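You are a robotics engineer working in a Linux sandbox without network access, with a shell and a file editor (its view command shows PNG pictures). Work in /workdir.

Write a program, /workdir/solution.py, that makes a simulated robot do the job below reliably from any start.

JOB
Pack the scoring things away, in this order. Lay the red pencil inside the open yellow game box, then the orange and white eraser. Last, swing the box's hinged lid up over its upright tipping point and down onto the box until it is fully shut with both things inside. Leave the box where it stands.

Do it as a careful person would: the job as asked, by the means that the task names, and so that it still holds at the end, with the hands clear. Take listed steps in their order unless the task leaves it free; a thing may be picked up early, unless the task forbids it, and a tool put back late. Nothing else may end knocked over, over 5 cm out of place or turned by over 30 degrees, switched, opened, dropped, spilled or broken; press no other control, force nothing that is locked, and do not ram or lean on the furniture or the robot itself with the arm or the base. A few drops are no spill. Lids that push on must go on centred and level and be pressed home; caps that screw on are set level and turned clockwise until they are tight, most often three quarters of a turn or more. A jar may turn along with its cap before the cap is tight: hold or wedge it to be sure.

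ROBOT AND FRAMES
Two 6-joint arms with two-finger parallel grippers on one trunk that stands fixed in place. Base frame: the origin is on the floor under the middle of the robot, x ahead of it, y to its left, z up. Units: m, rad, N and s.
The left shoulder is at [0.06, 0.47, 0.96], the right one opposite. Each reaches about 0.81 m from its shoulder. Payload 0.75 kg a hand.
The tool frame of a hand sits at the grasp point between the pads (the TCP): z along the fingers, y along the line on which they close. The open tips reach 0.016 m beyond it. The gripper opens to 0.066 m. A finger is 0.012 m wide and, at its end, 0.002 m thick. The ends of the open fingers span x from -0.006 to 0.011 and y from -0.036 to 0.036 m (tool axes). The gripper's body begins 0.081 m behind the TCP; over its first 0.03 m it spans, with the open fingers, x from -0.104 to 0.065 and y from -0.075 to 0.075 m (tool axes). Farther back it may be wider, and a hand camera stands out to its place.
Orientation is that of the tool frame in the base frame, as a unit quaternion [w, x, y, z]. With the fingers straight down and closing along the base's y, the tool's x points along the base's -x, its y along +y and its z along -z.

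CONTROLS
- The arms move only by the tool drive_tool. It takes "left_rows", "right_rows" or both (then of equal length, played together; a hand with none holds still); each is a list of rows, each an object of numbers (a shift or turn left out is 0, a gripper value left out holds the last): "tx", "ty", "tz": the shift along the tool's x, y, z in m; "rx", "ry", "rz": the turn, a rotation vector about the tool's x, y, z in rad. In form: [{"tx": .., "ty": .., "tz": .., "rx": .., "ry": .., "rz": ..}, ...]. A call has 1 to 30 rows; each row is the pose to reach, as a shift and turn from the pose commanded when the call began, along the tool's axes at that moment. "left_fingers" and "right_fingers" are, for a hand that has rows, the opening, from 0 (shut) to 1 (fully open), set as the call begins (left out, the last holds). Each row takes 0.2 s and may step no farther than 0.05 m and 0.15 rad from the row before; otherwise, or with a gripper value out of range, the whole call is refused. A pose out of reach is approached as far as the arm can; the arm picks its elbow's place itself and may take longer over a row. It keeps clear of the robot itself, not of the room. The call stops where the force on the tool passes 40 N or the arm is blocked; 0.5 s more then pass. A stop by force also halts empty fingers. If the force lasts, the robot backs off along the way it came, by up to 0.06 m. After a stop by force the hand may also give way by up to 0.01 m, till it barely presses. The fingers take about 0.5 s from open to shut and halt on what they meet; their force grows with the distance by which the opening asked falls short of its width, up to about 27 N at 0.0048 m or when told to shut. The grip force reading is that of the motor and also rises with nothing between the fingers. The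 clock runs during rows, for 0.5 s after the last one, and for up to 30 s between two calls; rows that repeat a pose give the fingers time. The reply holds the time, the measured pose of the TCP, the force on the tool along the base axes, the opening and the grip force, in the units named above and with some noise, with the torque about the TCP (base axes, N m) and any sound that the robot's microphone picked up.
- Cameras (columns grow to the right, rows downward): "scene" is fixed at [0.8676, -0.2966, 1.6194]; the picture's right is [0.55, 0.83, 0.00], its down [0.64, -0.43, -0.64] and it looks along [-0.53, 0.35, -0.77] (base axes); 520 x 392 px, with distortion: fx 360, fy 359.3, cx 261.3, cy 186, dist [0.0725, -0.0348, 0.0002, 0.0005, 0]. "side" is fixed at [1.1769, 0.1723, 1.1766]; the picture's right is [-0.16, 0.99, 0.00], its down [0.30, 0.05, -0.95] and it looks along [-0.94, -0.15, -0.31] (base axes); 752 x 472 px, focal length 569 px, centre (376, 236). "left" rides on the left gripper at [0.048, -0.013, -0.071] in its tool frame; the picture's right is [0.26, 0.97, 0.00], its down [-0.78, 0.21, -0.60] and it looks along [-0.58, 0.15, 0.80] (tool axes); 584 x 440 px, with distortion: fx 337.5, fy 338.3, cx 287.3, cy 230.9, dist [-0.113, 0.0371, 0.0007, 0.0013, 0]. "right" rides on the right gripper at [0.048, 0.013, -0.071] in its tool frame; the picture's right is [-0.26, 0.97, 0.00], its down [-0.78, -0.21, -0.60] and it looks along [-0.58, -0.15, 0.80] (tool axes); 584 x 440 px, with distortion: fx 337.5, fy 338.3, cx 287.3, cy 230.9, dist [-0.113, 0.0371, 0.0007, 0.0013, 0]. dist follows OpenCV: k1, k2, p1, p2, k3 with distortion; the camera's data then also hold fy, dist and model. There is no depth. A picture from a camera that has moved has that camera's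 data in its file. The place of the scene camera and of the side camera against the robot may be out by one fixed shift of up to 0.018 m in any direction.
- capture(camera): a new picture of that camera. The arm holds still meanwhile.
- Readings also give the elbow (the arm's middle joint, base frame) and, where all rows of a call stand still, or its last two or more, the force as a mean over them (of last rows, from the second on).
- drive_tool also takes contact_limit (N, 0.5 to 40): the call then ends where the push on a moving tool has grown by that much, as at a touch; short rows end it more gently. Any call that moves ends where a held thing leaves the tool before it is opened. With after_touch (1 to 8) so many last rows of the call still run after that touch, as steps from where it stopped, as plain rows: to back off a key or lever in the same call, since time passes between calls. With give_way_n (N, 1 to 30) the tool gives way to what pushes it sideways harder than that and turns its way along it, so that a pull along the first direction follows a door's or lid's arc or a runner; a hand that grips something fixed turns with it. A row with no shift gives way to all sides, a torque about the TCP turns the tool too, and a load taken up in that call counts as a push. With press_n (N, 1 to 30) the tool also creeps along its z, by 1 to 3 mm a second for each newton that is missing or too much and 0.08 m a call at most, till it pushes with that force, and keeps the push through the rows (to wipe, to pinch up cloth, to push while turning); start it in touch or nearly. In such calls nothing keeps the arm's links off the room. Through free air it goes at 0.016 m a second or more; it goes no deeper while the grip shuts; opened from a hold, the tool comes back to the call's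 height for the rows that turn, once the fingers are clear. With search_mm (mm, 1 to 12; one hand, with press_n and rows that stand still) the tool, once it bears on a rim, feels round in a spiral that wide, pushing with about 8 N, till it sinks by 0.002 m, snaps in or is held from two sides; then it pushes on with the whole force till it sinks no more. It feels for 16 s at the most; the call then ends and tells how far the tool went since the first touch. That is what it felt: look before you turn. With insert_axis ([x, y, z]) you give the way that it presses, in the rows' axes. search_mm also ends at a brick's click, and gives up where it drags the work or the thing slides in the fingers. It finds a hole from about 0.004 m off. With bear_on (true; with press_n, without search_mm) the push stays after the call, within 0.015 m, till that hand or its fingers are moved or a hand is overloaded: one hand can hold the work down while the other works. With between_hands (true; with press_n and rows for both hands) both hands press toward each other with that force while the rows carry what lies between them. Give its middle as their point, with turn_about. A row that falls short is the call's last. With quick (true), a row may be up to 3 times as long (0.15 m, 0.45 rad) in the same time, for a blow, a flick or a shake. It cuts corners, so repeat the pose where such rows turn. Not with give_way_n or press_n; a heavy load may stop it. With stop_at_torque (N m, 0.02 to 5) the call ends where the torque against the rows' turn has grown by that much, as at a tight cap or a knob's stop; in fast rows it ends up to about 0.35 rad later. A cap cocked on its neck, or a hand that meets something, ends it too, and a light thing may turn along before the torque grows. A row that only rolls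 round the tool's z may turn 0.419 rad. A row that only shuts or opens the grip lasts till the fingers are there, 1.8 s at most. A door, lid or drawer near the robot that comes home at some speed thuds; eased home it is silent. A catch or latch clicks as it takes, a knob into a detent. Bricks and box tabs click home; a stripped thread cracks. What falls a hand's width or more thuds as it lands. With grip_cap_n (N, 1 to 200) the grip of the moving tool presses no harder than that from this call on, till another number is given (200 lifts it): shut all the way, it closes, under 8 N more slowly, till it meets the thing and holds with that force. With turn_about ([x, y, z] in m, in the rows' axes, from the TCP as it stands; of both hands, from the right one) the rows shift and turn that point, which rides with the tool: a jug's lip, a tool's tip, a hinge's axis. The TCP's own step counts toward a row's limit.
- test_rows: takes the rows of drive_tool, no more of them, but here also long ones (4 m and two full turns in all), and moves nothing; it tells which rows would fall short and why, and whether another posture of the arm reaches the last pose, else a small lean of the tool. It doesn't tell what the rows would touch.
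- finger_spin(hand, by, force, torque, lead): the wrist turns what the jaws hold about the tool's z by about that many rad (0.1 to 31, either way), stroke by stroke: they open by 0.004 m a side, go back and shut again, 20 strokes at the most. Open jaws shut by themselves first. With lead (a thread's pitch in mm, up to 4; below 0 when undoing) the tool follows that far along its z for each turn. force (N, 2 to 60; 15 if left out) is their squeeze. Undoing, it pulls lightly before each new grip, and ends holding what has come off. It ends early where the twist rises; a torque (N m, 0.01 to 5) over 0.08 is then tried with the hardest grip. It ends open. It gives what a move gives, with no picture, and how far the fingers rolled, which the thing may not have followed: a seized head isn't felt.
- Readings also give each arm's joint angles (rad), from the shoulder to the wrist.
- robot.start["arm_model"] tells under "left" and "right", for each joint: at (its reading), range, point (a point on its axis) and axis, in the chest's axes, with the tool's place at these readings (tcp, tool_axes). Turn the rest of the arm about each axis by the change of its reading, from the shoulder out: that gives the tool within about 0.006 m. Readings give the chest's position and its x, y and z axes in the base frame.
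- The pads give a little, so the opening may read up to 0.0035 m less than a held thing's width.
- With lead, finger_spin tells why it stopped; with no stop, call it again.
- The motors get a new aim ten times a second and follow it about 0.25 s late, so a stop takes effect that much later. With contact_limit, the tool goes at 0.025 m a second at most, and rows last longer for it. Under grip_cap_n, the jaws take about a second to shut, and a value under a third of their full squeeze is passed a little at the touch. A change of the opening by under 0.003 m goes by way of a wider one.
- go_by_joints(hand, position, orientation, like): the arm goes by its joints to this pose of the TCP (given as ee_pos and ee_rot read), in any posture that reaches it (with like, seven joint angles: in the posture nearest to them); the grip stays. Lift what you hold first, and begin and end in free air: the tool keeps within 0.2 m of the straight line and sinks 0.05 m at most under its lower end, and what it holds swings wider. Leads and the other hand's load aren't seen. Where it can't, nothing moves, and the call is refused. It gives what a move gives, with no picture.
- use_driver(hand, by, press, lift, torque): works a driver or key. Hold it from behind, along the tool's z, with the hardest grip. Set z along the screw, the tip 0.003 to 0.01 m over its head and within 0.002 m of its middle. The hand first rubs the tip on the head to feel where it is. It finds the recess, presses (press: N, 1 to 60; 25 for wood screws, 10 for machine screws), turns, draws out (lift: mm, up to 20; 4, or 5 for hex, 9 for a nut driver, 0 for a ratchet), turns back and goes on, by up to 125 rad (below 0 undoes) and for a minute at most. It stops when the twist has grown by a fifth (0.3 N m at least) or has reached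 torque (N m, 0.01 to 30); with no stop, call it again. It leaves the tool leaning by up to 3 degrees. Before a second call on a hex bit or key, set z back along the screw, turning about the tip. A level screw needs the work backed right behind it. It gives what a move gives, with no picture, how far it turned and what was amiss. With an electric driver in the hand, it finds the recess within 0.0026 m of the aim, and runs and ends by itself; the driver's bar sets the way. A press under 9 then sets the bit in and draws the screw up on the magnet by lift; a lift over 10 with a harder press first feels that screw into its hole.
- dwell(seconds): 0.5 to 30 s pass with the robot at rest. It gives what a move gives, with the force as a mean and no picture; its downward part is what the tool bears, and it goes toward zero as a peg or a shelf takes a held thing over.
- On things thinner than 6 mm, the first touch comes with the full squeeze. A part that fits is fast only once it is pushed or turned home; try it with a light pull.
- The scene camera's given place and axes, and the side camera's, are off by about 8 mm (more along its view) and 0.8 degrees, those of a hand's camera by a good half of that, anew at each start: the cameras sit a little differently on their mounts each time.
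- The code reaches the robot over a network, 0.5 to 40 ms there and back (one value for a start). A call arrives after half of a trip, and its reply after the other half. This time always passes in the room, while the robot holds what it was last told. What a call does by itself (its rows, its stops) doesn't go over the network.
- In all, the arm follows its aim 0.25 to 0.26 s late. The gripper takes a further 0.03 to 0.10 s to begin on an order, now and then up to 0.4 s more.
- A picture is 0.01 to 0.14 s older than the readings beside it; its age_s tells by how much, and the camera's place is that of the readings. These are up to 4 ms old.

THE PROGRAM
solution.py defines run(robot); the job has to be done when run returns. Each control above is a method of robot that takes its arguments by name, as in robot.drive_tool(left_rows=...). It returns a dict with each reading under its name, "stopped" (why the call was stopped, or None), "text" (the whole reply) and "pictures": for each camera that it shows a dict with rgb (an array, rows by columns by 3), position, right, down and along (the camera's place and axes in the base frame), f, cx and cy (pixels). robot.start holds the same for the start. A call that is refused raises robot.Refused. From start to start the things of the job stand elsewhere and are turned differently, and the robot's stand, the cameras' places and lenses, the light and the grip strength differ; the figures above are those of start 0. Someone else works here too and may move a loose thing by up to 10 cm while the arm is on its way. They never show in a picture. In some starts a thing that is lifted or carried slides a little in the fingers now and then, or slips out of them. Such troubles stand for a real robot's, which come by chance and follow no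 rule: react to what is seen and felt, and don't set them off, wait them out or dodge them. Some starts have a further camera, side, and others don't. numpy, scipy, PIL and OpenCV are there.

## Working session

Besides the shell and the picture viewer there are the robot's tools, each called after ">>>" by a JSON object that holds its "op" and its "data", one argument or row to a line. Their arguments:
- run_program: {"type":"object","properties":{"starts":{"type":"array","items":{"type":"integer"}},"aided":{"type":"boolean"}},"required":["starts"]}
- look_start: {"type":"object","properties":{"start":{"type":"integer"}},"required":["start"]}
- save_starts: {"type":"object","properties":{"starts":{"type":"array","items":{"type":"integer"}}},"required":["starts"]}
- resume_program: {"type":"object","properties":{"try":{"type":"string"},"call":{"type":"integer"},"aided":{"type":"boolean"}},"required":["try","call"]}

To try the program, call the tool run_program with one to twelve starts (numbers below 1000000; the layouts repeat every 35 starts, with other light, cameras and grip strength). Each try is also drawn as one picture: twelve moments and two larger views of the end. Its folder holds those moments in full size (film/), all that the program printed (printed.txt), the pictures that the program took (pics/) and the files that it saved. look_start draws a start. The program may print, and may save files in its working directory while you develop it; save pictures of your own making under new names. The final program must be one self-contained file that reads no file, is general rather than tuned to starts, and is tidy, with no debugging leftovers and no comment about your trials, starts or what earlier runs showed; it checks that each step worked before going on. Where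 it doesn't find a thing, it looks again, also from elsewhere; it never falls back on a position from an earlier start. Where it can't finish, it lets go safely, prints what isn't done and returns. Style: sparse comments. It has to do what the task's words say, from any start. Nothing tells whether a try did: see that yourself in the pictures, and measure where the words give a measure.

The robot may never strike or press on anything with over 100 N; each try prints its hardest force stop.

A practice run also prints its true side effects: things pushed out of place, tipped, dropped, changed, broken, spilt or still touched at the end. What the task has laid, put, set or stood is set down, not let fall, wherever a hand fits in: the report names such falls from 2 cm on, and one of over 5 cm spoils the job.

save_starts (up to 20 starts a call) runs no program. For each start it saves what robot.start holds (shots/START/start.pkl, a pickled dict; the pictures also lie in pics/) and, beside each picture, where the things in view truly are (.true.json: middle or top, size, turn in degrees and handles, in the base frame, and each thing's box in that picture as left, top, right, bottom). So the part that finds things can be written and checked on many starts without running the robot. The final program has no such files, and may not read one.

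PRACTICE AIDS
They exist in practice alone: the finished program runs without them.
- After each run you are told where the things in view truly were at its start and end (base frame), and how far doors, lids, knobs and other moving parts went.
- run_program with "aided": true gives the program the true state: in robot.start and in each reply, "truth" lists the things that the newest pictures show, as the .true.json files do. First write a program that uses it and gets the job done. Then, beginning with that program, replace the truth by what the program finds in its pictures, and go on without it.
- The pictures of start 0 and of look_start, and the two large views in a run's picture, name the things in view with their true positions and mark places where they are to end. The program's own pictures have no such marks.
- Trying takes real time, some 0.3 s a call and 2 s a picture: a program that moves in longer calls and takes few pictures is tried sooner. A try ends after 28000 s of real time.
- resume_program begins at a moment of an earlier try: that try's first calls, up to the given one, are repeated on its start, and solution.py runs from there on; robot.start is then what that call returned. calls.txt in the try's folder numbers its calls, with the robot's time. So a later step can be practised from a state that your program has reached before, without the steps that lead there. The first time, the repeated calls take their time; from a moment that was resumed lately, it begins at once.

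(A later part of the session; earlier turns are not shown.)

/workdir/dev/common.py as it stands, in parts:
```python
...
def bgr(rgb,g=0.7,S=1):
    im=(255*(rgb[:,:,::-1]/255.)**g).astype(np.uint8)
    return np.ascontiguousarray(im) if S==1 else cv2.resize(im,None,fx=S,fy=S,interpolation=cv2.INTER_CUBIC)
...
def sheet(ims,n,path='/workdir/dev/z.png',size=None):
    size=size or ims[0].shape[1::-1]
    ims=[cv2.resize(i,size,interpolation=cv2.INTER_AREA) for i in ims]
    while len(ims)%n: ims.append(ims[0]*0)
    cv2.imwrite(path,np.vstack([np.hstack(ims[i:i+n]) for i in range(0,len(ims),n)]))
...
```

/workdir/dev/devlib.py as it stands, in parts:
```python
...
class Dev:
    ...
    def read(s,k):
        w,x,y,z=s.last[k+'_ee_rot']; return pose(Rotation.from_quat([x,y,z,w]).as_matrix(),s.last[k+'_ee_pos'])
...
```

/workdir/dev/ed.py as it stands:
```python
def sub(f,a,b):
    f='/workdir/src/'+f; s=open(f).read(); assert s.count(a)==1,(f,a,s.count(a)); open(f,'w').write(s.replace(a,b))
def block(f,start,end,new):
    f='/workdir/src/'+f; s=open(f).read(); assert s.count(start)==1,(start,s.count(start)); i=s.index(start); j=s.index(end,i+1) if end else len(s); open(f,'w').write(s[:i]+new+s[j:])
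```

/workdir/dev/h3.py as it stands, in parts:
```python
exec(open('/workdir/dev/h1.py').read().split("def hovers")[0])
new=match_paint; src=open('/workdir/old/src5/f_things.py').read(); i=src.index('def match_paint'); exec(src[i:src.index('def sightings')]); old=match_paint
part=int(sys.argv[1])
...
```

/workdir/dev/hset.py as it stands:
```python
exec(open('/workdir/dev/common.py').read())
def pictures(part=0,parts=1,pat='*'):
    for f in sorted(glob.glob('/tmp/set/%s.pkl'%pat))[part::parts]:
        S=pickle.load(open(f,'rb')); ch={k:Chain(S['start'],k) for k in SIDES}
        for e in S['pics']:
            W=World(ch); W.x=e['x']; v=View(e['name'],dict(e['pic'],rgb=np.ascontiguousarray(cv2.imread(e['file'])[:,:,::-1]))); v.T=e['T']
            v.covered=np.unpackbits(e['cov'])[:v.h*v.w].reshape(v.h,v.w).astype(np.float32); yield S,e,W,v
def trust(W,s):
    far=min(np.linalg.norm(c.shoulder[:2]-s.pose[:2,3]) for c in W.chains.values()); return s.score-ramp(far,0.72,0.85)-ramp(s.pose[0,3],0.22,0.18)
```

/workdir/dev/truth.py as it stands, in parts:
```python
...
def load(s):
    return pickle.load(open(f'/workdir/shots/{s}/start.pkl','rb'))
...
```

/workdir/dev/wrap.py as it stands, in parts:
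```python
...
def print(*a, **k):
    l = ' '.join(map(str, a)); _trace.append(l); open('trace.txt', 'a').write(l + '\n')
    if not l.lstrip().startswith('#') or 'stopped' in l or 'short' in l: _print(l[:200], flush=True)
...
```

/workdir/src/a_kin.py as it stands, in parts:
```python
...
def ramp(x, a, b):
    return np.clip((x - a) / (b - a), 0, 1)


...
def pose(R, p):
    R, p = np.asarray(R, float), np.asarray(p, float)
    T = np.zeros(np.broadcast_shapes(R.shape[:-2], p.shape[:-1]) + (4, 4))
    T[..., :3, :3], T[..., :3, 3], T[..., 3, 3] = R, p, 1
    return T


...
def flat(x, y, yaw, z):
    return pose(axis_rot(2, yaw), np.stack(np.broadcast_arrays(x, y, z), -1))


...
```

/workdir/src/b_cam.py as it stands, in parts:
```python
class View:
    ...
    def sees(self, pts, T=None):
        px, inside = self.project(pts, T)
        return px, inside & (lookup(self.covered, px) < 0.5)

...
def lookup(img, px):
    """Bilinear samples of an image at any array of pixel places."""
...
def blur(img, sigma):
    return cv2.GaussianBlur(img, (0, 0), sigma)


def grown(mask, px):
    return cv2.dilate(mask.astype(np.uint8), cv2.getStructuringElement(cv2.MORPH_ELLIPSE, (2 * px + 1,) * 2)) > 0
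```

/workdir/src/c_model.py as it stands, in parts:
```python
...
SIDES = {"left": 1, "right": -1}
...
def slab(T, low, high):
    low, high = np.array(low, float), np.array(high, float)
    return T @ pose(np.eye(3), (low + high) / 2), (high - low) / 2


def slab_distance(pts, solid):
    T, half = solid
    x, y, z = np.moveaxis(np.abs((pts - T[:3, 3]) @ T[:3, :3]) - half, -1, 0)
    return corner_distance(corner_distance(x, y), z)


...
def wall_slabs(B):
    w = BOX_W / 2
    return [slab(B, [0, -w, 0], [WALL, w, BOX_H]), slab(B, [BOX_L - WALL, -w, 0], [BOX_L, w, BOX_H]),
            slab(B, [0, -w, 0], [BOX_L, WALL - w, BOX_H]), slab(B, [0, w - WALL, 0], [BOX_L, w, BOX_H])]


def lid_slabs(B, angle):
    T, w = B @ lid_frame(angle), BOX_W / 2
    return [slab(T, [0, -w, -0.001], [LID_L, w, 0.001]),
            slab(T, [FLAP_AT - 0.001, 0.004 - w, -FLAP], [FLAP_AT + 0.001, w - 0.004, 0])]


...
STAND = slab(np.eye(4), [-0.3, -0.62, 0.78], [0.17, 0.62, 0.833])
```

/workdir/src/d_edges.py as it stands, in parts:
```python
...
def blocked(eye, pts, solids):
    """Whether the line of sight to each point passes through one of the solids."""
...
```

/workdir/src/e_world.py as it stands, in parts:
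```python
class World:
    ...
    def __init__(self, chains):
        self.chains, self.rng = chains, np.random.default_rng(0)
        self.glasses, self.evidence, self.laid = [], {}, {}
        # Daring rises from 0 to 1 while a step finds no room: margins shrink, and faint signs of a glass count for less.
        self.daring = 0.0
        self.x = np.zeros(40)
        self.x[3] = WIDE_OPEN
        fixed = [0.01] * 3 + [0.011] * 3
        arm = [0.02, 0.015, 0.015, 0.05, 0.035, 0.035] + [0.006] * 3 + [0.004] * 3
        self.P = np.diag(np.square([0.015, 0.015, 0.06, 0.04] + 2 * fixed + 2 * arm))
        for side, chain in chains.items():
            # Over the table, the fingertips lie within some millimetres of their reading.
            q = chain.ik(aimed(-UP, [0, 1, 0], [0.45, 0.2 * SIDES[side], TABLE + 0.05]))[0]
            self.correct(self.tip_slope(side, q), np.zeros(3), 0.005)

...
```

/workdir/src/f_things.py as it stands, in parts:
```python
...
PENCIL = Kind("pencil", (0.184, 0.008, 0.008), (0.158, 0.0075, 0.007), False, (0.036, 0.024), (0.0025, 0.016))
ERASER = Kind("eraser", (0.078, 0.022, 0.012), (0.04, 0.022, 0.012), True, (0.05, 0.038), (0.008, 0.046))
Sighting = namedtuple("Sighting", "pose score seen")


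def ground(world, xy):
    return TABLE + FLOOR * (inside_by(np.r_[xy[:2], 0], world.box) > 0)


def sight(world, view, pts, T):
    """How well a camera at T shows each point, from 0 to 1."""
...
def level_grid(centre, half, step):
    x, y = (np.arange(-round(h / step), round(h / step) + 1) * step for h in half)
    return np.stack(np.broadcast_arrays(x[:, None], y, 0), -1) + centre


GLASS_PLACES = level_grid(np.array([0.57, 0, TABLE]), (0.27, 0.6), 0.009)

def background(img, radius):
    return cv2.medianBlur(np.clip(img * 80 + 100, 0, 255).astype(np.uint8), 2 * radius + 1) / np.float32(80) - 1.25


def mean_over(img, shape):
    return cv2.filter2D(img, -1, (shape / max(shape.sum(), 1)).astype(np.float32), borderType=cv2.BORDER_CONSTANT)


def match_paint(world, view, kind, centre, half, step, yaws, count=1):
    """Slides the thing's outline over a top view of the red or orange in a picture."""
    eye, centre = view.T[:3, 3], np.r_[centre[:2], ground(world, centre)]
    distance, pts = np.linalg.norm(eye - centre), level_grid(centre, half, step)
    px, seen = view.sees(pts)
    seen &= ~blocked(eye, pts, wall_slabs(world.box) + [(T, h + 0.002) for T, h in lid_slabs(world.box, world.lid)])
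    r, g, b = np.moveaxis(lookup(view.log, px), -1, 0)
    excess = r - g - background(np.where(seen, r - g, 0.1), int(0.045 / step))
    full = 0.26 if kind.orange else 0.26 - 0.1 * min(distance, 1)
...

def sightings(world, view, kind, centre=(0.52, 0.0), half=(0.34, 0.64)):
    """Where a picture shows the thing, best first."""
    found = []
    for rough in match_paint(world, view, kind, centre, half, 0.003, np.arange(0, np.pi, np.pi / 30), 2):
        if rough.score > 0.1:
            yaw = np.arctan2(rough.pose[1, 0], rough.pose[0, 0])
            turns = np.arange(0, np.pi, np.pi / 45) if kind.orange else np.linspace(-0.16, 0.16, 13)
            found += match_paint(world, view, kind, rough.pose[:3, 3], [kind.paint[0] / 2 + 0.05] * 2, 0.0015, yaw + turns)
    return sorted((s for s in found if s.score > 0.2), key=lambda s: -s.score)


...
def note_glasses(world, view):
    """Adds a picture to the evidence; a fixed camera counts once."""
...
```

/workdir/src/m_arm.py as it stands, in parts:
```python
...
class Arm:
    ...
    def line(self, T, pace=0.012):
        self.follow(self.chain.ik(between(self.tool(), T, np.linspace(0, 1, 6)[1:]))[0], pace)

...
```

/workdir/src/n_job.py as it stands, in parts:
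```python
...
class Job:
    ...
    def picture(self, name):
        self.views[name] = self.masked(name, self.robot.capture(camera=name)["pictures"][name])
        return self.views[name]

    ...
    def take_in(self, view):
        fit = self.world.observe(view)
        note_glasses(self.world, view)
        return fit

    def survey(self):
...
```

```bash
cd /workdir; export OMP_NUM_THREADS=1; cat > dev/h6.py <<'E'
exec(open('/workdir/dev/hset.py').read())
old=match_paint
def beside(img, yaw, reach):
    d = reach * np.array([np.cos(yaw), -np.sin(yaw)])
    return np.maximum(*[cv2.warpAffine(img, np.c_[np.eye(2), k * d], img.shape[::-1], borderMode=cv2.BORDER_REPLICATE) for k in (1, -1)])
def new(world, view, kind, centre, half, step, yaws, count=1):
    eye, centre = view.T[:3, 3], np.r_[centre[:2], ground(world, centre)]
    distance, pts = np.linalg.norm(eye - centre), level_grid(centre, half, step)
    px, seen = view.sees(pts)
    seen &= ~blocked(eye, pts, wall_slabs(world.box) + [(T, h + 0.002) for T, h in lid_slabs(world.box, world.lid)])
    r, g, b = np.moveaxis(lookup(view.log, px), -1, 0)
    redness = np.where(seen, r - g, 0.1).astype(np.float32)
    excess = r - g - background(redness, int(0.045 / step))
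    full = 0.26 - 0.1 * min(distance, 1)
    cast = background(g - b, int(0.03 / step))
    glare = ramp(g - 4 - background(g - 4, int(0.03 / step)), -0.5, 0) * ramp(g - b, 0.3, 0.15)
    hue = ramp((g - b - cast) / np.maximum(excess, 0.15), 0.9, 0.5)
    shine = 0.3 * ramp(np.exp(b) - 20, 190, 230)
    length, width, height = kind.paint
    patch = level_grid(centre, [length / 2 + 0.02] * 2, step)
    blurred = (0.002 + distance * 0.006) / step
    shapes = [blocked(eye, patch, [slab(flat(*centre[:2], yaw, centre[2]), [-length / 2, -width / 2, -1e-4],
                                        [length / 2, width / 2, height])]) for yaw in yaws]
    scores = []
    for yaw, s in zip(yaws, shapes):
        ridge = redness - beside(redness, yaw, s.sum() * step / length + blurred)
        paint = np.maximum(ramp(ridge * (1 + glare), 0.04, full - 0.02) * hue, shine)
        scores.append(mean_over((seen * (paint - 0.3) / 0.7).astype(np.float32), s))
    scores = np.array(scores) - 0.05 * np.linalg.norm(pts - centre, axis=-1)
    found = []
    for _ in range(count):
        k, i, j = np.unravel_index(scores.argmax(), scores.shape)
        found.append(Sighting(flat(*pts[i, j, :2], yaws[k], centre[2]), scores[k, i, j],
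                              mean_over(seen.astype(np.float32), shapes[k])[i, j]))
        scores[:, np.linalg.norm(pts - pts[i, j], axis=-1) < 0.6 * kind.size[0]] = -1
    return found
R=[]
for S,e,W,v in pictures(int(sys.argv[1]),2):
    o=[]
    for match_paint in (old,new):
        t0=time.time(); f=sightings(W,v,PENCIL); tr=np.array(S['true']['pencil'])
        o.append([(trust(W,s),s.seen,np.linalg.norm(tr-s.pose[:2,3],axis=1).min(),*s.pose[:2,3],time.time()-t0) for s in f])
    R.append((e['file'],e['name'],e['tag'],o))
    pickle.dump(R,open('/tmp/h6_%s.pkl'%sys.argv[1],'wb'))
E
cat > dev/h7.py <<'E'
import pickle,numpy as np
R=pickle.load(open('/tmp/h6_0.pkl','rb'))+pickle.load(open('/tmp/h6_1.pkl','rb')); print(len(R))
T=np.array([[max([s[0] for s in o if s[2]<0.06],default=0) for o in r[3]] for r in R]); F=np.array([[max([s[0] for s in o if s[2]>=0.06],default=0) for o in r[3]] for r in R])
for n in('scene','side','left','right'):
    m=np.array([r[1]==n for r in R]); any_=m&(T.max(1)>0.3)
    print(n,m.sum(),any_.sum(),'true pct10/50',np.percentile(T[any_],[10,50],axis=0).round(2).T.tolist(),'n>.3',(T[m]>0.3).sum(0),'false>.3',(F[m]>0.3).sum(0),'>.5',(F[m]>0.5).sum(0),'>.65',(F[m]>0.65).sum(0))
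print('worse'); 
for r,t,f in zip(R,T,F):
    if t[0]>0.35 and t[1]<min(t[0]-0.15,0.5): print(r[:3],t.round(2))
print('false')
for r,t,f in zip(R,T,F):
    if f[1]>0.4: print(r[:2],f.round(2),[np.round(s[:5],2).tolist() for s in r[3][1] if s[2]>=0.06][:1])
print('board')
for r,t,f in zip(R,T,F):
    if '015_start90' in r[0] and t.max()>0: print(r[0][-8:],r[1],t.round(2),end='; ')
E
(timeout 570 python3 dev/h6.py 0 & timeout 570 python3 dev/h6.py 1; wait); python3 dev/h7.py
```

```text
585
scene 80 79 true pct10/50 [[0.65, 0.82], [0.73, 0.84]] n>.3 [76 79] false>.3 [ 6 40] >.5 [2 5] >.65 [0 0]
side 47 40 true pct10/50 [[0.59, 0.71], [0.66, 0.75]] n>.3 [40 40] false>.3 [11 30] >.5 [ 6 19] >.65 [ 2 15]
left 250 152 true pct10/50 [[0.42, 0.65], [0.46, 0.69]] n>.3 [149 152] false>.3 [20 44] >.5 [10 23] >.65 [ 6 15]
right 208 149 true pct10/50 [[0.38, 0.74], [0.59, 0.77]] n>.3 [139 148] false>.3 [ 8 21] >.5 [2 3] >.65 [1 1]
worse
('runs/013_start4/c005.png', 'right', 'pack/g/pick') [0.67 0.  ]
false
('runs/013_start19/c018.png', 'left') [0.92 1.  ] [[1.0, 1.0, 0.41, 0.31, -0.55]]
('runs/013_start3/c010.png', 'side') [0.43 0.42] [[0.42, 1.0, 0.36, 0.24, -0.48]]
('runs/013_start4/c003.png', 'side') [0.   0.47] [[0.47, 0.97, 0.2, 0.42, -0.52]]
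('runs/013_start4/c010.png', 'side') [0.   0.46] [[0.46, 0.97, 0.21, 0.44, -0.53]]
('runs/013_start5/c001.png', 'scene') [0.  0.5] [[0.5, 0.54, 0.29, 0.75, -0.38]]
('runs/013_start5/c005.png', 'right') [0.   0.44] [[0.44, 0.74, 0.31, 0.66, -0.45]]
('runs/013_start5/c010.png', 'scene') [0.  0.5] [[0.5, 0.54, 0.28, 0.73, -0.38]]
('runs/013_start5/c015.png', 'left') [0.77 0.73] [[0.73, 1.0, 0.48, 0.24, 0.43]]
('runs/013_start8/c003.png', 'side') [0.   0.66] [[0.66, 1.0, 0.29, 0.58, -0.66]]
('runs/013_start8/c010.png', 'side') [0.   0.69] [[0.69, 1.0, 0.28, 0.58, -0.66]]
('runs/013_start8/c016.png', 'right') [0.72 0.74] [[0.74, 1.0, 0.44, 0.28, 0.23]]
('runs/014_start21/c002.png', 'scene') [0.  0.4] [[0.4, 1.0, 0.3, 0.28, -0.61]]
('runs/014_start21/c009.png', 'scene') [0.   0.41] [[0.41, 1.0, 0.29, 0.29, -0.6]]
('runs/014_start25/c007.png', 'left') [0.32 0.41] [[0.41, 0.86, 0.37, 0.76, -0.48]]
('runs/014_start25/c013.png', 'left') [0.92 1.  ] [[1.0, 1.0, 0.33, 0.35, -0.48]]
('runs/014_start25/c014.png', 'left') [0.96 1.  ] [[1.0, 1.0, 0.39, 0.36, -0.56]]
('runs/014_start31/c007.png', 'left') [0.   0.47] [[0.47, 0.49, 0.17, 0.48, -0.47]]
('runs/014_start31/c012.png', 'left') [0.   0.44] [[0.44, 1.0, 0.16, 0.49, -0.46]]
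('runs/014_start61/c003.png', 'side') [0.  0.7] [[0.7, 1.0, 0.34, 0.66, -0.54]]
('runs/014_start61/c010.png', 'side') [0.   0.71] [[0.71, 1.0, 0.34, 0.67, -0.53]]
('runs/014_start61/c020.png', 'side') [0.   0.71] [[0.71, 1.0, 0.34, 0.67, -0.53]]
('runs/014_start61/c022.png', 'left') [0.45 0.8 ] [[0.8, 1.0, 0.31, 0.65, -0.5]]
('runs/014_start61/c023.png', 'left') [0.44 0.65] [[0.65, 1.0, 0.3, 0.65, -0.49]]
('runs/014_start61/c027.png', 'left') [0.   0.51] [[0.51, 0.62, 0.29, 0.65, -0.47]]
('runs/014_start61/c032.png', 'left') [0.   0.47] [[0.47, 1.0, 0.13, 0.47, -0.41]]
('runs/014_start61/c041.png', 'side') [0.   0.69] [[0.69, 1.0, 0.34, 0.67, -0.53]]
('runs/014_start61/c046.png', 'left') [0.29 0.73] [[0.73, 1.0, 0.35, 0.67, -0.54]]
('runs/014_start61/c048.png', 'side') [0.   0.71] [[0.71, 1.0, 0.34, 0.67, -0.53]]
('runs/014_start61/c050.png', 'left') [0.   0.77] [[0.77, 1.0, 0.37, 0.62, -0.59]]
('runs/014_start61/c052.png', 'left') [0.42 0.69] [[0.69, 1.0, 0.31, 0.65, -0.5]]
('runs/014_start61/c053.png', 'left') [0.6  0.99] [[0.99, 1.0, 0.23, 0.26, -0.44]]
('runs/014_start61/c070.png', 'left') [0.   0.56] [[0.56, 1.0, 0.16, 0.48, -0.44]]
('runs/014_start61/c072.png', 'side') [0.  0.7] [[0.7, 1.0, 0.34, 0.67, -0.53]]
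('runs/014_start61/c079.png', 'side') [0.  0.7] [[0.7, 1.0, 0.34, 0.67, -0.53]]
('runs/014_start61/c081.png', 'left') [0.   0.49] [[0.49, 0.55, 0.17, 0.48, -0.45]]
('runs/014_start61/c082.png', 'left') [0.45 0.68] [[0.68, 1.0, 0.34, 0.66, -0.53]]
('runs/014_start61/c085.png', 'left') [0.54 0.89] [[0.89, 1.0, 0.38, 0.67, -0.58]]
('runs/015_start77/c002.png', 'scene') [0.   0.53] [[0.53, 1.0, 0.42, 0.66, -0.58]]
('runs/015_start77/c003.png', 'side') [0.  0.4] [[0.4, 0.74, 0.3, 0.49, -0.57]]
('runs/015_start77/c009.png', 'scene') [0.   0.49] [[0.49, 1.0, 0.42, 0.66, -0.58]]
('runs/015_start77/c010.png', 'side') [0.  0.4] [[0.4, 0.73, 0.26, 0.42, -0.58]]
('runs/015_start84/c007.png', 'left') [0.25 0.43] [[0.43, 1.0, 0.36, 0.67, -0.51]]
('runs/015_start87/c010.png', 'left') [0.   0.57] [[0.57, 0.92, 0.36, 0.55, -0.56]]
('runs/015_start90/c012.png', 'scene') [0.24 0.44] [[0.44, 1.0, 0.1, 0.49, -0.47]]
('runs/015_start90/c027.png', 'scene') [0.28 0.44] [[0.44, 1.0, 0.12, 0.48, -0.47]]
('runs/015_start90/c034.png', 'left') [0.   0.48] [[0.48, 0.53, 0.11, 0.69, -0.47]]
('runs/015_start90/c035.png', 'right') [0.59 0.6 ] [[0.6, 0.76, 0.34, 0.22, 0.01]]
('runs/015_start90/c042.png', 'scene') [0.24 0.44] [[0.44, 1.0, 0.12, 0.48, -0.47]]
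('runs/013_start15/c014.png', 'right') [0.   0.58] [[0.58, 0.89, 0.5, 0.29, 0.35]]
('runs/013_start33/c002.png', 'scene') [0.22 0.5 ] [[0.5, 0.54, 0.24, 0.51, -0.57]]
('runs/013_start33/c003.png', 'side') [0.   0.81] [[0.81, 1.0, 0.23, 0.49, -0.56]]
('runs/013_start33/c009.png', 'scene') [0.22 0.5 ] [[0.5, 0.53, 0.23, 0.5, -0.57]]
('runs/013_start33/c010.png', 'side') [0.2 0.8] [[0.8, 1.0, 0.23, 0.48, -0.56]]
('runs/013_start33/c011.png', 'left') [0.66 0.71] [[0.71, 1.0, 0.36, 0.67, -0.65]]
('runs/013_start33/c012.png', 'left') [0.26 0.53] [[0.53, 1.0, 0.25, 0.49, -0.58]]
('runs/013_start33/c033.png', 'left') [0.   0.49] [[0.49, 0.57, 0.28, 0.66, -0.56]]
('runs/013_start45/c003.png', 'right') [0.   0.43] [[0.43, 0.54, 0.36, 0.34, -0.54]]
('runs/013_start9/c001.png', 'scene') [0.   0.44] [[0.44, 0.9, 0.24, 0.5, -0.51]]
('runs/013_start9/c006.png', 'scene') [0.   0.47] [[0.47, 0.86, 0.26, 0.52, -0.52]]
('runs/013_start9/c007.png', 'left') [0.   0.47] [[0.47, 0.59, 0.27, 0.53, -0.53]]
('runs/013_start9/c010.png', 'scene') [0.   0.44] [[0.44, 1.0, 0.22, 0.53, -0.46]]
('runs/014_start22/c003.png', 'side') [0.  0.4] [[0.4, 0.53, 0.33, 0.62, -0.56]]
('runs/014_start22/c005.png', 'right') [0.23 0.41] [[0.41, 0.48, 0.19, 0.64, -0.36]]
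('runs/014_start22/c016.png', 'left') [0.37 0.98] [[0.98, 1.0, 0.37, 0.61, -0.6]]
('runs/014_start27/c003.png', 'side') [0.32 0.56] [[0.56, 0.63, 0.36, 0.66, -0.4]]
('runs/014_start27/c005.png', 'left') [0.  0.6] [[0.6, 1.0, 0.35, 0.52, -0.53]]
('runs/014_start27/c012.png', 'side') [0.   0.55] [[0.55, 0.63, 0.35, 0.66, -0.38]]
('runs/014_start30/c003.png', 'side') [0.   0.45] [[0.45, 1.0, 0.28, 0.44, -0.53]]
('runs/014_start30/c010.png', 'side') [0.38 0.46] [[0.46, 1.0, 0.28, 0.43, -0.52]]
('runs/014_start33/c002.png', 'scene') [0.22 0.5 ] [[0.5, 0.54, 0.23, 0.51, -0.57]]
('runs/014_start33/c003.png', 'side') [0.   0.81] [[0.81, 1.0, 0.22, 0.49, -0.56]]
('runs/014_start33/c009.png', 'scene') [0.22 0.5 ] [[0.5, 0.53, 0.23, 0.5, -0.57]]
('runs/014_start33/c010.png', 'side') [0.   0.81] [[0.81, 1.0, 0.22, 0.48, -0.56]]
('runs/014_start33/c011.png', 'left') [0.52 0.75] [[0.75, 1.0, 0.23, 0.49, -0.57]]
('runs/014_start33/c012.png', 'left') [0.51 0.85] [[0.85, 1.0, 0.24, 0.49, -0.58]]
('runs/014_start33/c014.png', 'left') [0.   0.51] [[0.51, 0.58, 0.29, 0.68, -0.56]]
('runs/014_start58/c002.png', 'scene') [0.   0.53] [[0.53, 0.82, 0.27, 0.68, -0.46]]
('runs/014_start58/c011.png', 'scene') [0.   0.53] [[0.53, 0.82, 0.28, 0.69, -0.47]]
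('runs/014_start68/c002.png', 'scene') [0.22 0.5 ] [[0.5, 1.0, 0.26, 0.49, -0.59]]
('runs/014_start68/c003.png', 'side') [0.96 1.  ] [[1.0, 1.0, 0.21, 0.23, -0.13]]
('runs/014_start68/c011.png', 'scene') [0.  0.5] [[0.5, 1.0, 0.25, 0.49, -0.58]]
('runs/014_start68/c012.png', 'side') [0.94 1.  ] [[1.0, 1.0, 0.26, 0.24, -0.26]]
('runs/014_start68/c015.png', 'left') [0.   0.51] [[0.51, 0.58, 0.27, 0.65, -0.54]]
('runs/015_start71/c003.png', 'side') [0.58 0.62] [[0.62, 0.96, 0.4, 0.29, -0.56]]
('runs/015_start71/c010.png', 'side') [0.57 0.64] [[0.64, 0.96, 0.39, 0.31, -0.56]]
('runs/015_start94/c014.png', 'left') [0.31 0.47] [[0.47, 1.0, 0.31, 0.22, -0.51]]
board
c002.png scene [0.87 0.87]; c003.png side [0.67 0.69]; c004.png right [0.67 0.69]; c005.png right [0.36 0.37]; c009.png right [0.87 0.88]; c011.png right [0.   0.78]; c012.png scene [0.   0.73]; c018.png right [0.  0.7]; c022.png right [0.23 0.72]; c023.png right [0.   0.33]; c026.png right [0.   0.79]; c027.png scene [0.   0.73]; c041.png right [0.  0.7]; c042.png scene [0.   0.74]; c046.png right [0.52 0.82]; c050.png right [0.3  0.76]; c051.png right [0.   0.65]; 
```

```bash
cd /workdir; export OMP_NUM_THREADS=1; cp src/f_things.py old/f_things_6.py; python3 - <<'E'
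exec(open('dev/ed.py').read())
block('f_things.py','def match_paint(','def sightings(','''def beside(img, yaw, reach):
    """The greater of a top view's values to the two sides of a line."""
    d = reach * np.array([np.cos(yaw), -np.sin(yaw)])
    return np.maximum(*[cv2.warpAffine(img, np.c_[np.eye(2), k * d], img.shape[::-1], borderMode=cv2.BORDER_REPLICATE)
                        for k in (1, -1)])


def top_view(world, view, pts):
    """A picture's log colours at points on the table, and which of them it shows."""
    px, seen = view.sees(pts)
    solids = wall_slabs(world.box) + [(T, half + 0.002) for T, half in lid_slabs(world.box, world.lid)]
    return lookup(view.log, px), seen & ~blocked(view.T[:3, 3], pts, solids)


def match_paint(world, view, kind, centre, half, step, yaws, count=1):
    """Slides the thing's outline over a top view of the red or orange in a picture."""
    eye, centre = view.T[:3, 3], np.r_[centre[:2], ground(world, centre)]
    distance, pts = np.linalg.norm(eye - centre), level_grid(centre, half, step)
    top, seen = top_view(world, view, pts)
    r, g, b = np.moveaxis(top, -1, 0)
    redness, cast, shaded = np.where(seen, r - g, 0.1), background(g - b, int(0.03 / step)), distance < 0.2
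    excess, full = r - g - background(redness, int(0.045 / step)), 0.26 if kind.orange else 0.26 - 0.1 * min(distance, 1)
    if kind.orange:
        # In the hand's own shadow, orange turns to brown.
        hue = ramp((g - b - np.clip(cast, -0.15, 0)) / np.maximum(r - g, 0.2) + 0.3 * shaded, 0.3, 0.55)
        gain, shine = 1, 0
    else:
        hue = ramp((g - b - cast) / np.maximum(excess, 0.15), 0.9, 0.5)
        # Glare on the lacquer thins its red.
        gain = 1 + ramp(g - 4 - background(g - 4, int(0.03 / step)), -0.5, 0) * ramp(g - b, 0.3, 0.15)
        shine = 0.3 * ramp(np.exp(b) - 20, 190, 230)

    def painted(excess, shape):
        return mean_over(seen * (np.maximum(ramp(excess * gain, 0.06, full) * hue, shine) - 0.3) / 0.7, shape)

    # Printed things have other colours close by; so has the hand's own shadow.
    printed = grown(seen & ((r - g < -0.2) | (g - b < -0.25)), round(0.008 / step)) * (not shaded)
    outer = seen * np.maximum(2.5 * ramp(excess, 0.06, full), 1.5 * printed)
    length, width, height = kind.paint
    patch, blurred = level_grid(centre, [length / 2 + 0.05] * 2, step), round((0.002 + distance * 0.006) / step)
    shapes = [blocked(eye, patch, [slab(flat(*centre[:2], yaw, centre[2]), [-length / 2, -width / 2, -1e-4],
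                                        [length / 2, width / 2, height])]) for yaw in yaws]
    scores = np.array([painted(excess, s) - mean_over(outer, grown(s, blurred + round(0.024 / step)) & ~grown(s, blurred))
                       for s in shapes])
    if not kind.orange:
        # From close by, an unbroken red ridge is the pencil even where it lies on print.
        ridges = [painted(redness + 0.02 - beside(redness, yaw, s.sum() * step / length + blurred), s) for yaw, s in zip(yaws, shapes)]
        scores = np.maximum(scores, 2 * np.array(ridges) - 1 - ramp(np.linalg.norm(pts - eye, axis=-1), 0.45, 1.2))
    scores -= 0.05 * np.linalg.norm(pts - centre, axis=-1)
    found = []
    for _ in range(count):
        k, i, j = np.unravel_index(scores.argmax(), scores.shape)
        found.append(Sighting(flat(*pts[i, j, :2], yaws[k], centre[2]), scores[k, i, j], mean_over(seen, shapes[k])[i, j]))
        scores[:, np.linalg.norm(pts - pts[i, j], axis=-1) < 0.6 * kind.size[0]] = -1
    return found


''')
sub('f_things.py','''    return cv2.filter2D(img, -1, (shape / max(shape.sum(), 1)).astype(np.float32), borderType=cv2.BORDER_CONSTANT)''','''    kernel = (shape / max(shape.sum(), 1)).astype(np.float32)
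    return cv2.filter2D(img.astype(np.float32), -1, kernel, borderType=cv2.BORDER_CONSTANT)''')
E
grep -n "def sightings" -B3 -A3 src/f_things.py | head -12
python3 - <<'E'
s=open('/workdir/dev/h6.py').read()
s=s[:s.index('old=match_paint')]+'''new=match_paint; src=open('/workdir/old/f_things_6.py').read(); i=src.index('def match_paint'); exec(src[i:src.index('def sightings')]); old=match_paint
'''+s[s.index('R=[]'):]
open('/workdir/dev/h8.py','w').write(s)
E
(timeout 570 python3 dev/h8.py 0 & timeout 570 python3 dev/h8.py 1; wait); python3 dev/h7.py | grep -v "^('runs.*\[\(0.[0-9 ]*\) \1\]"
```

```text
95-    return found
96-
97-
98:def sightings(world, view, kind, centre=(0.52, 0.0), half=(0.34, 0.64)):
99-    """Where a picture shows the thing, best first."""
100-    found = []
101-    for rough in match_paint(world, view, kind, centre, half, 0.003, np.arange(0, np.pi, np.pi / 30), 2):
583
scene 80 76 true pct10/50 [[0.7, 0.83], [0.7, 0.83]] n>.3 [76 76] false>.3 [6 6] >.5 [2 2] >.65 [0 0]
side 47 40 true pct10/50 [[0.59, 0.71], [0.59, 0.71]] n>.3 [40 40] false>.3 [11 11] >.5 [6 6] >.65 [2 2]
left 250 149 true pct10/50 [[0.46, 0.65], [0.46, 0.65]] n>.3 [149 149] false>.3 [20 20] >.5 [10 10] >.65 [6 6]
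right 206 138 true pct10/50 [[0.56, 0.76], [0.56, 0.76]] n>.3 [138 138] false>.3 [8 8] >.5 [2 2] >.65 [1 1]
worse
false
board
c002.png scene [0.87 0.87]; c003.png side [0.67 0.67]; c004.png right [0.67 0.67]; c005.png right [0.36 0.36]; c009.png right [0.87 0.87]; c022.png right [0.23 0.23]; c046.png right [0.52 0.66]; 
```

```bash
cd /workdir; export OMP_NUM_THREADS=1; cat > dev/h9.py <<'E'
exec(open('/workdir/dev/hset.py').read())
for S,e,W,v in pictures(pat='015_start90'):
    if e['file'][-7:-4] in('011','012','018','022','026','041','046','050','051'):
        t0=time.time(); r=match_paint(W,v,PENCIL,(0.52,0),(0.34,0.64),0.003,np.arange(0,np.pi,np.pi/30),2); t1=time.time()
        f=match_paint(W,v,PENCIL,np.array([0.59,-0.44,0]),(0.13,0.13),0.0015,np.radians(30)+np.linspace(-.16,.16,13))
        print(e['file'][-8:],[(s.pose[:2,3].round(2).tolist(),round(float(s.score),2)) for s in r+f],'d %.2f'%np.linalg.norm(v.T[:3,3]-[0.59,-0.44,0.74]),'%.2f %.2f'%(t1-t0,time.time()-t1))
E
python3 dev/h9.py
```

```text
c011.png [([0.62, -0.64], 0.17), ([0.52, 0.0], 0.0), ([0.59, -0.44], 0.56)] d 0.37 0.81 0.22
c012.png [([0.41, -0.49], 0.13), ([0.6, -0.44], 0.07), ([0.6, -0.43], 0.31)] d 1.08 0.74 0.23
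c018.png [([0.61, -0.64], 0.1), ([0.52, 0.0], 0.0), ([0.6, -0.44], 0.37)] d 0.37 0.80 0.30
c022.png [([0.6, -0.44], 0.38), ([0.62, -0.64], 0.2), ([0.58, -0.45], 0.23)] d 0.67 1.08 0.30
c026.png [([0.62, -0.64], 0.24), ([0.52, 0.0], 0.0), ([0.6, -0.44], 0.6)] d 0.37 0.98 0.26
c041.png [([0.62, -0.64], 0.22), ([0.52, 0.0], 0.0), ([0.6, -0.44], 0.44)] d 0.35 1.01 0.29
c046.png [([0.6, -0.44], 0.15), ([0.71, -0.54], 0.07), ([0.58, -0.45], 0.67)] d 0.43 1.01 0.22
c050.png [([0.62, -0.64], 0.23), ([0.6, -0.44], 0.22), ([0.6, -0.44], 0.3)] d 0.66 0.81 0.23
c051.png [([0.62, -0.64], 0.18), ([0.52, 0.0], 0.0), ([0.6, -0.44], 0.36)] d 0.35 0.79 0.22
```

```bash
cd /workdir; export OMP_NUM_THREADS=1; python3 - <<'E'
exec(open('dev/ed.py').read())
sub('f_things.py','''2 * np.array(ridges) - 1 - ramp(np.linalg.norm(pts - eye, axis=-1), 0.45, 1.2))''','''ridges - 0.17 - 0.6 * ramp(np.linalg.norm(pts - eye, axis=-1), 0.45, 0.8))''')
sub('f_things.py','''        ridges = [painted(redness + 0.02 - beside(redness, yaw, s.sum() * step / length + blurred), s) for yaw, s in zip(yaws, shapes)]
''','''        ridges = np.array([painted(redness + 0.02 - beside(redness, yaw, s.sum() * step / length + blurred), s)
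                           for yaw, s in zip(yaws, shapes)])
''')
E
python3 dev/h9.py
python3 - <<'E'
s=open('/workdir/dev/h8.py').read()
s=s.replace("    o=[]\n","    if e['name'] not in SIDES: continue\n    o=[]\n"); open('/workdir/dev/h8.py','w').write(s)
s=open('/workdir/dev/h7.py').read().replace("('scene','side','left','right')","sorted({r[1] for r in R})").replace("if f[1]>0.4:","if f[1]>max(0.25,f[0]+0.02):"); open('/workdir/dev/h7.py','w').write(s)
E
(timeout 550 python3 dev/h8.py 0 & timeout 550 python3 dev/h8.py 1; wait); python3 dev/h7.py
```

```text
c011.png [([0.59, -0.44], 0.22), ([0.62, -0.64], 0.17), ([0.59, -0.44], 0.61)] d 0.37 0.90 0.24
c012.png [([0.41, -0.49], 0.13), ([0.6, -0.44], 0.07), ([0.6, -0.43], 0.31)] d 1.08 0.87 0.26
c018.png [([0.49, -0.48], 0.2), ([0.61, -0.64], 0.1), ([0.6, -0.44], 0.52)] d 0.37 1.13 0.33
c022.png [([0.6, -0.44], 0.28), ([0.62, -0.64], 0.2), ([0.58, -0.45], 0.23)] d 0.67 1.09 0.32
c026.png [([0.62, -0.64], 0.24), ([0.6, -0.44], 0.21), ([0.6, -0.44], 0.63)] d 0.37 1.13 0.33
c041.png [([0.6, -0.44], 0.24), ([0.62, -0.64], 0.22), ([0.6, -0.44], 0.55)] d 0.35 1.10 0.33
c046.png [([0.6, -0.44], 0.2), ([0.71, -0.54], 0.07), ([0.58, -0.45], 0.66)] d 0.43 1.11 0.32
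c050.png [([0.62, -0.64], 0.23), ([0.6, -0.44], 0.22), ([0.6, -0.44], 0.3)] d 0.66 1.12 0.33
c051.png [([0.62, -0.64], 0.18), ([0.6, -0.44], 0.17), ([0.6, -0.44], 0.51)] d 0.35 1.12 0.33  File "/workdir/dev/h7.py", line 4
    for n insorted({r[1] for r in R}):
          ^^^^^^^^
SyntaxError: invalid syntax
```

```bash
cd /workdir; export OMP_NUM_THREADS=1; sed -i 's/insorted/in sorted/' dev/h7.py; python3 - <<'E'
exec(open('dev/ed.py').read())
sub('f_things.py','''        scores = np.maximum(scores, ridges - 0.17 - 0.6 * ramp(np.linalg.norm(pts - eye, axis=-1), 0.45, 0.8))''','''        doubt = 0.17 * (step == FINE) + 0.6 * ramp(np.linalg.norm(pts - eye, axis=-1), 0.45, 0.8)
        scores = np.maximum(scores, ridges - doubt)''')
sub('f_things.py','''centre, half, 0.003, np.arange''','''centre, half, COARSE, np.arange''')
sub('f_things.py','''* 2, 0.0015, yaw + turns)''','''* 2, FINE, yaw + turns)''')
sub('f_things.py','''"pose score seen")
''','''"pose score seen")
COARSE, FINE = 0.003, 0.0015
''')
E
python3 dev/h9.py;(timeout 550 python3 dev/h8.py 0 & timeout 550 python3 dev/h8.py 1; wait); python3 dev/h7.py
```

```text
c011.png [([0.59, -0.44], 0.39), ([0.73, -0.46], 0.31), ([0.59, -0.44], 0.61)] d 0.37 0.80 0.22
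c012.png [([0.41, -0.49], 0.13), ([0.6, -0.44], 0.07), ([0.6, -0.43], 0.31)] d 1.08 0.73 0.22
c018.png [([0.49, -0.48], 0.37), ([0.6, -0.45], 0.21), ([0.6, -0.44], 0.52)] d 0.37 0.75 0.22
c022.png [([0.6, -0.44], 0.45), ([0.62, -0.64], 0.2), ([0.58, -0.45], 0.23)] d 0.67 0.77 0.24
c026.png [([0.6, -0.44], 0.38), ([0.48, -0.41], 0.3), ([0.6, -0.44], 0.63)] d 0.37 0.73 0.22
c041.png [([0.6, -0.44], 0.41), ([0.62, -0.64], 0.25), ([0.6, -0.44], 0.55)] d 0.35 0.75 0.23
c046.png [([0.6, -0.44], 0.37), ([0.72, -0.54], 0.16), ([0.58, -0.45], 0.66)] d 0.43 0.75 0.23
c050.png [([0.6, -0.44], 0.37), ([0.62, -0.64], 0.23), ([0.6, -0.44], 0.3)] d 0.66 0.78 0.23
c051.png [([0.6, -0.44], 0.34), ([0.62, -0.63], 0.2), ([0.6, -0.44], 0.51)] d 0.35 0.79 0.23
458
left 250 149 true pct10/50 [[0.46, 0.65], [0.46, 0.65]] n>.3 [149 149] false>.3 [20 21] >.5 [10 10] >.65 [6 6]
right 208 147 true pct10/50 [[0.39, 0.75], [0.55, 0.75]] n>.3 [139 147] false>.3 [8 9] >.5 [2 3] >.65 [1 1]
worse
false
('runs/013_start5/c005.png', 'right') [0.   0.26] [[0.26, 0.71, 0.31, 0.66, -0.45]]
('runs/014_start34/c012.png', 'left') [0.2  0.34] [[0.34, 0.54, 0.07, 0.42, -0.07]]
('runs/013_start15/c014.png', 'right') [0.   0.51] [[0.51, 0.89, 0.5, 0.29, 0.35]]
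('runs/014_start27/c005.png', 'left') [0.  0.3] [[0.3, 1.0, 0.34, 0.51, -0.52]]
board
c004.png right [0.67 0.67]; c005.png right [0.36 0.36]; c009.png right [0.87 0.87]; c011.png right [0.   0.61]; c018.png right [0.   0.54]; c022.png right [0.23 0.23]; c026.png right [0.   0.62]; c041.png right [0.   0.54]; c046.png right [0.52 0.66]; c050.png right [0.3 0.3]; c051.png right [0.   0.49]; 
```

```bash
cd /workdir; export OMP_NUM_THREADS=1; sed -i 's/GLASS_PLACES/PLACES/g' src/*.py; python3 - <<'E'
exec(open('dev/ed.py').read())
s=open('src/f_things.py').read()
s+='''

def note_clutter(world, view):
    """Adds a picture to the map of where the table is not plain."""
    top, seen = top_view(world, view, PLACES)
    rough = np.abs(top - 4 - background(top - 4, 2)).max(-1) > 0.12
    world.roughness = world.roughness + seen * sight(world, view, PLACES, view.T) * np.array([rough, seen])


def clutter_at(world, pts, skip):
    """The share of rough table under each set of points, leaving out a solid; what no picture shows counts as partly rough."""
    rough, weight = world.roughness + np.zeros((2,) + PLACES.shape[:2])
    share = (rough + 0.01) / (weight + 0.05) * (slab_distance(PLACES, skip) > 0.02)
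    cell = (pts - PLACES[0, 0])[..., 1::-1] / (PLACES[1, 1] - PLACES[0, 0])[1::-1]
    return lookup(blur(share.astype(np.float32), 2), cell).mean(-1)
'''
open('src/f_things.py','w').write(s)
sub('e_world.py','''self.glasses, self.evidence, self.laid = [], {}, {}''','''self.glasses, self.evidence, self.roughness, self.laid = [], {}, 0, {}''')
sub('n_job.py','''        note_glasses(self.world, view)
''','''        note_glasses(self.world, view)
        note_clutter(self.world, view)
''')
E
cat > dev/h10.py <<'E'
exec(open('/workdir/dev/hset.py').read())
ims=[]
for run in('015_start90','014_start33','015_start77','015_start83','015_start84','015_start86','014_start27','015_start88'):
    R=0
    for i,(S,e,W,v) in enumerate(pictures(pat=run)):
        W.roughness=R; note_clutter(W,v); R=W.roughness
        if i==0: top=np.clip(np.exp(top_view(W,v,PLACES)[0])-20,0,255).astype(np.uint8)
        if i>=4: break
    c=clutter_at(W,PLACES[:,:,None],STAND)
    ims.append(np.vstack([bgr(top,S=3),cv2.resize(cv2.applyColorMap(np.clip(c*600,0,255).astype(np.uint8),cv2.COLORMAP_JET),None,fx=3,fy=3)]))
sheet(ims,3,'/tmp/a.png')
E
python3 dev/h10.py
```

```text
(no output)
```

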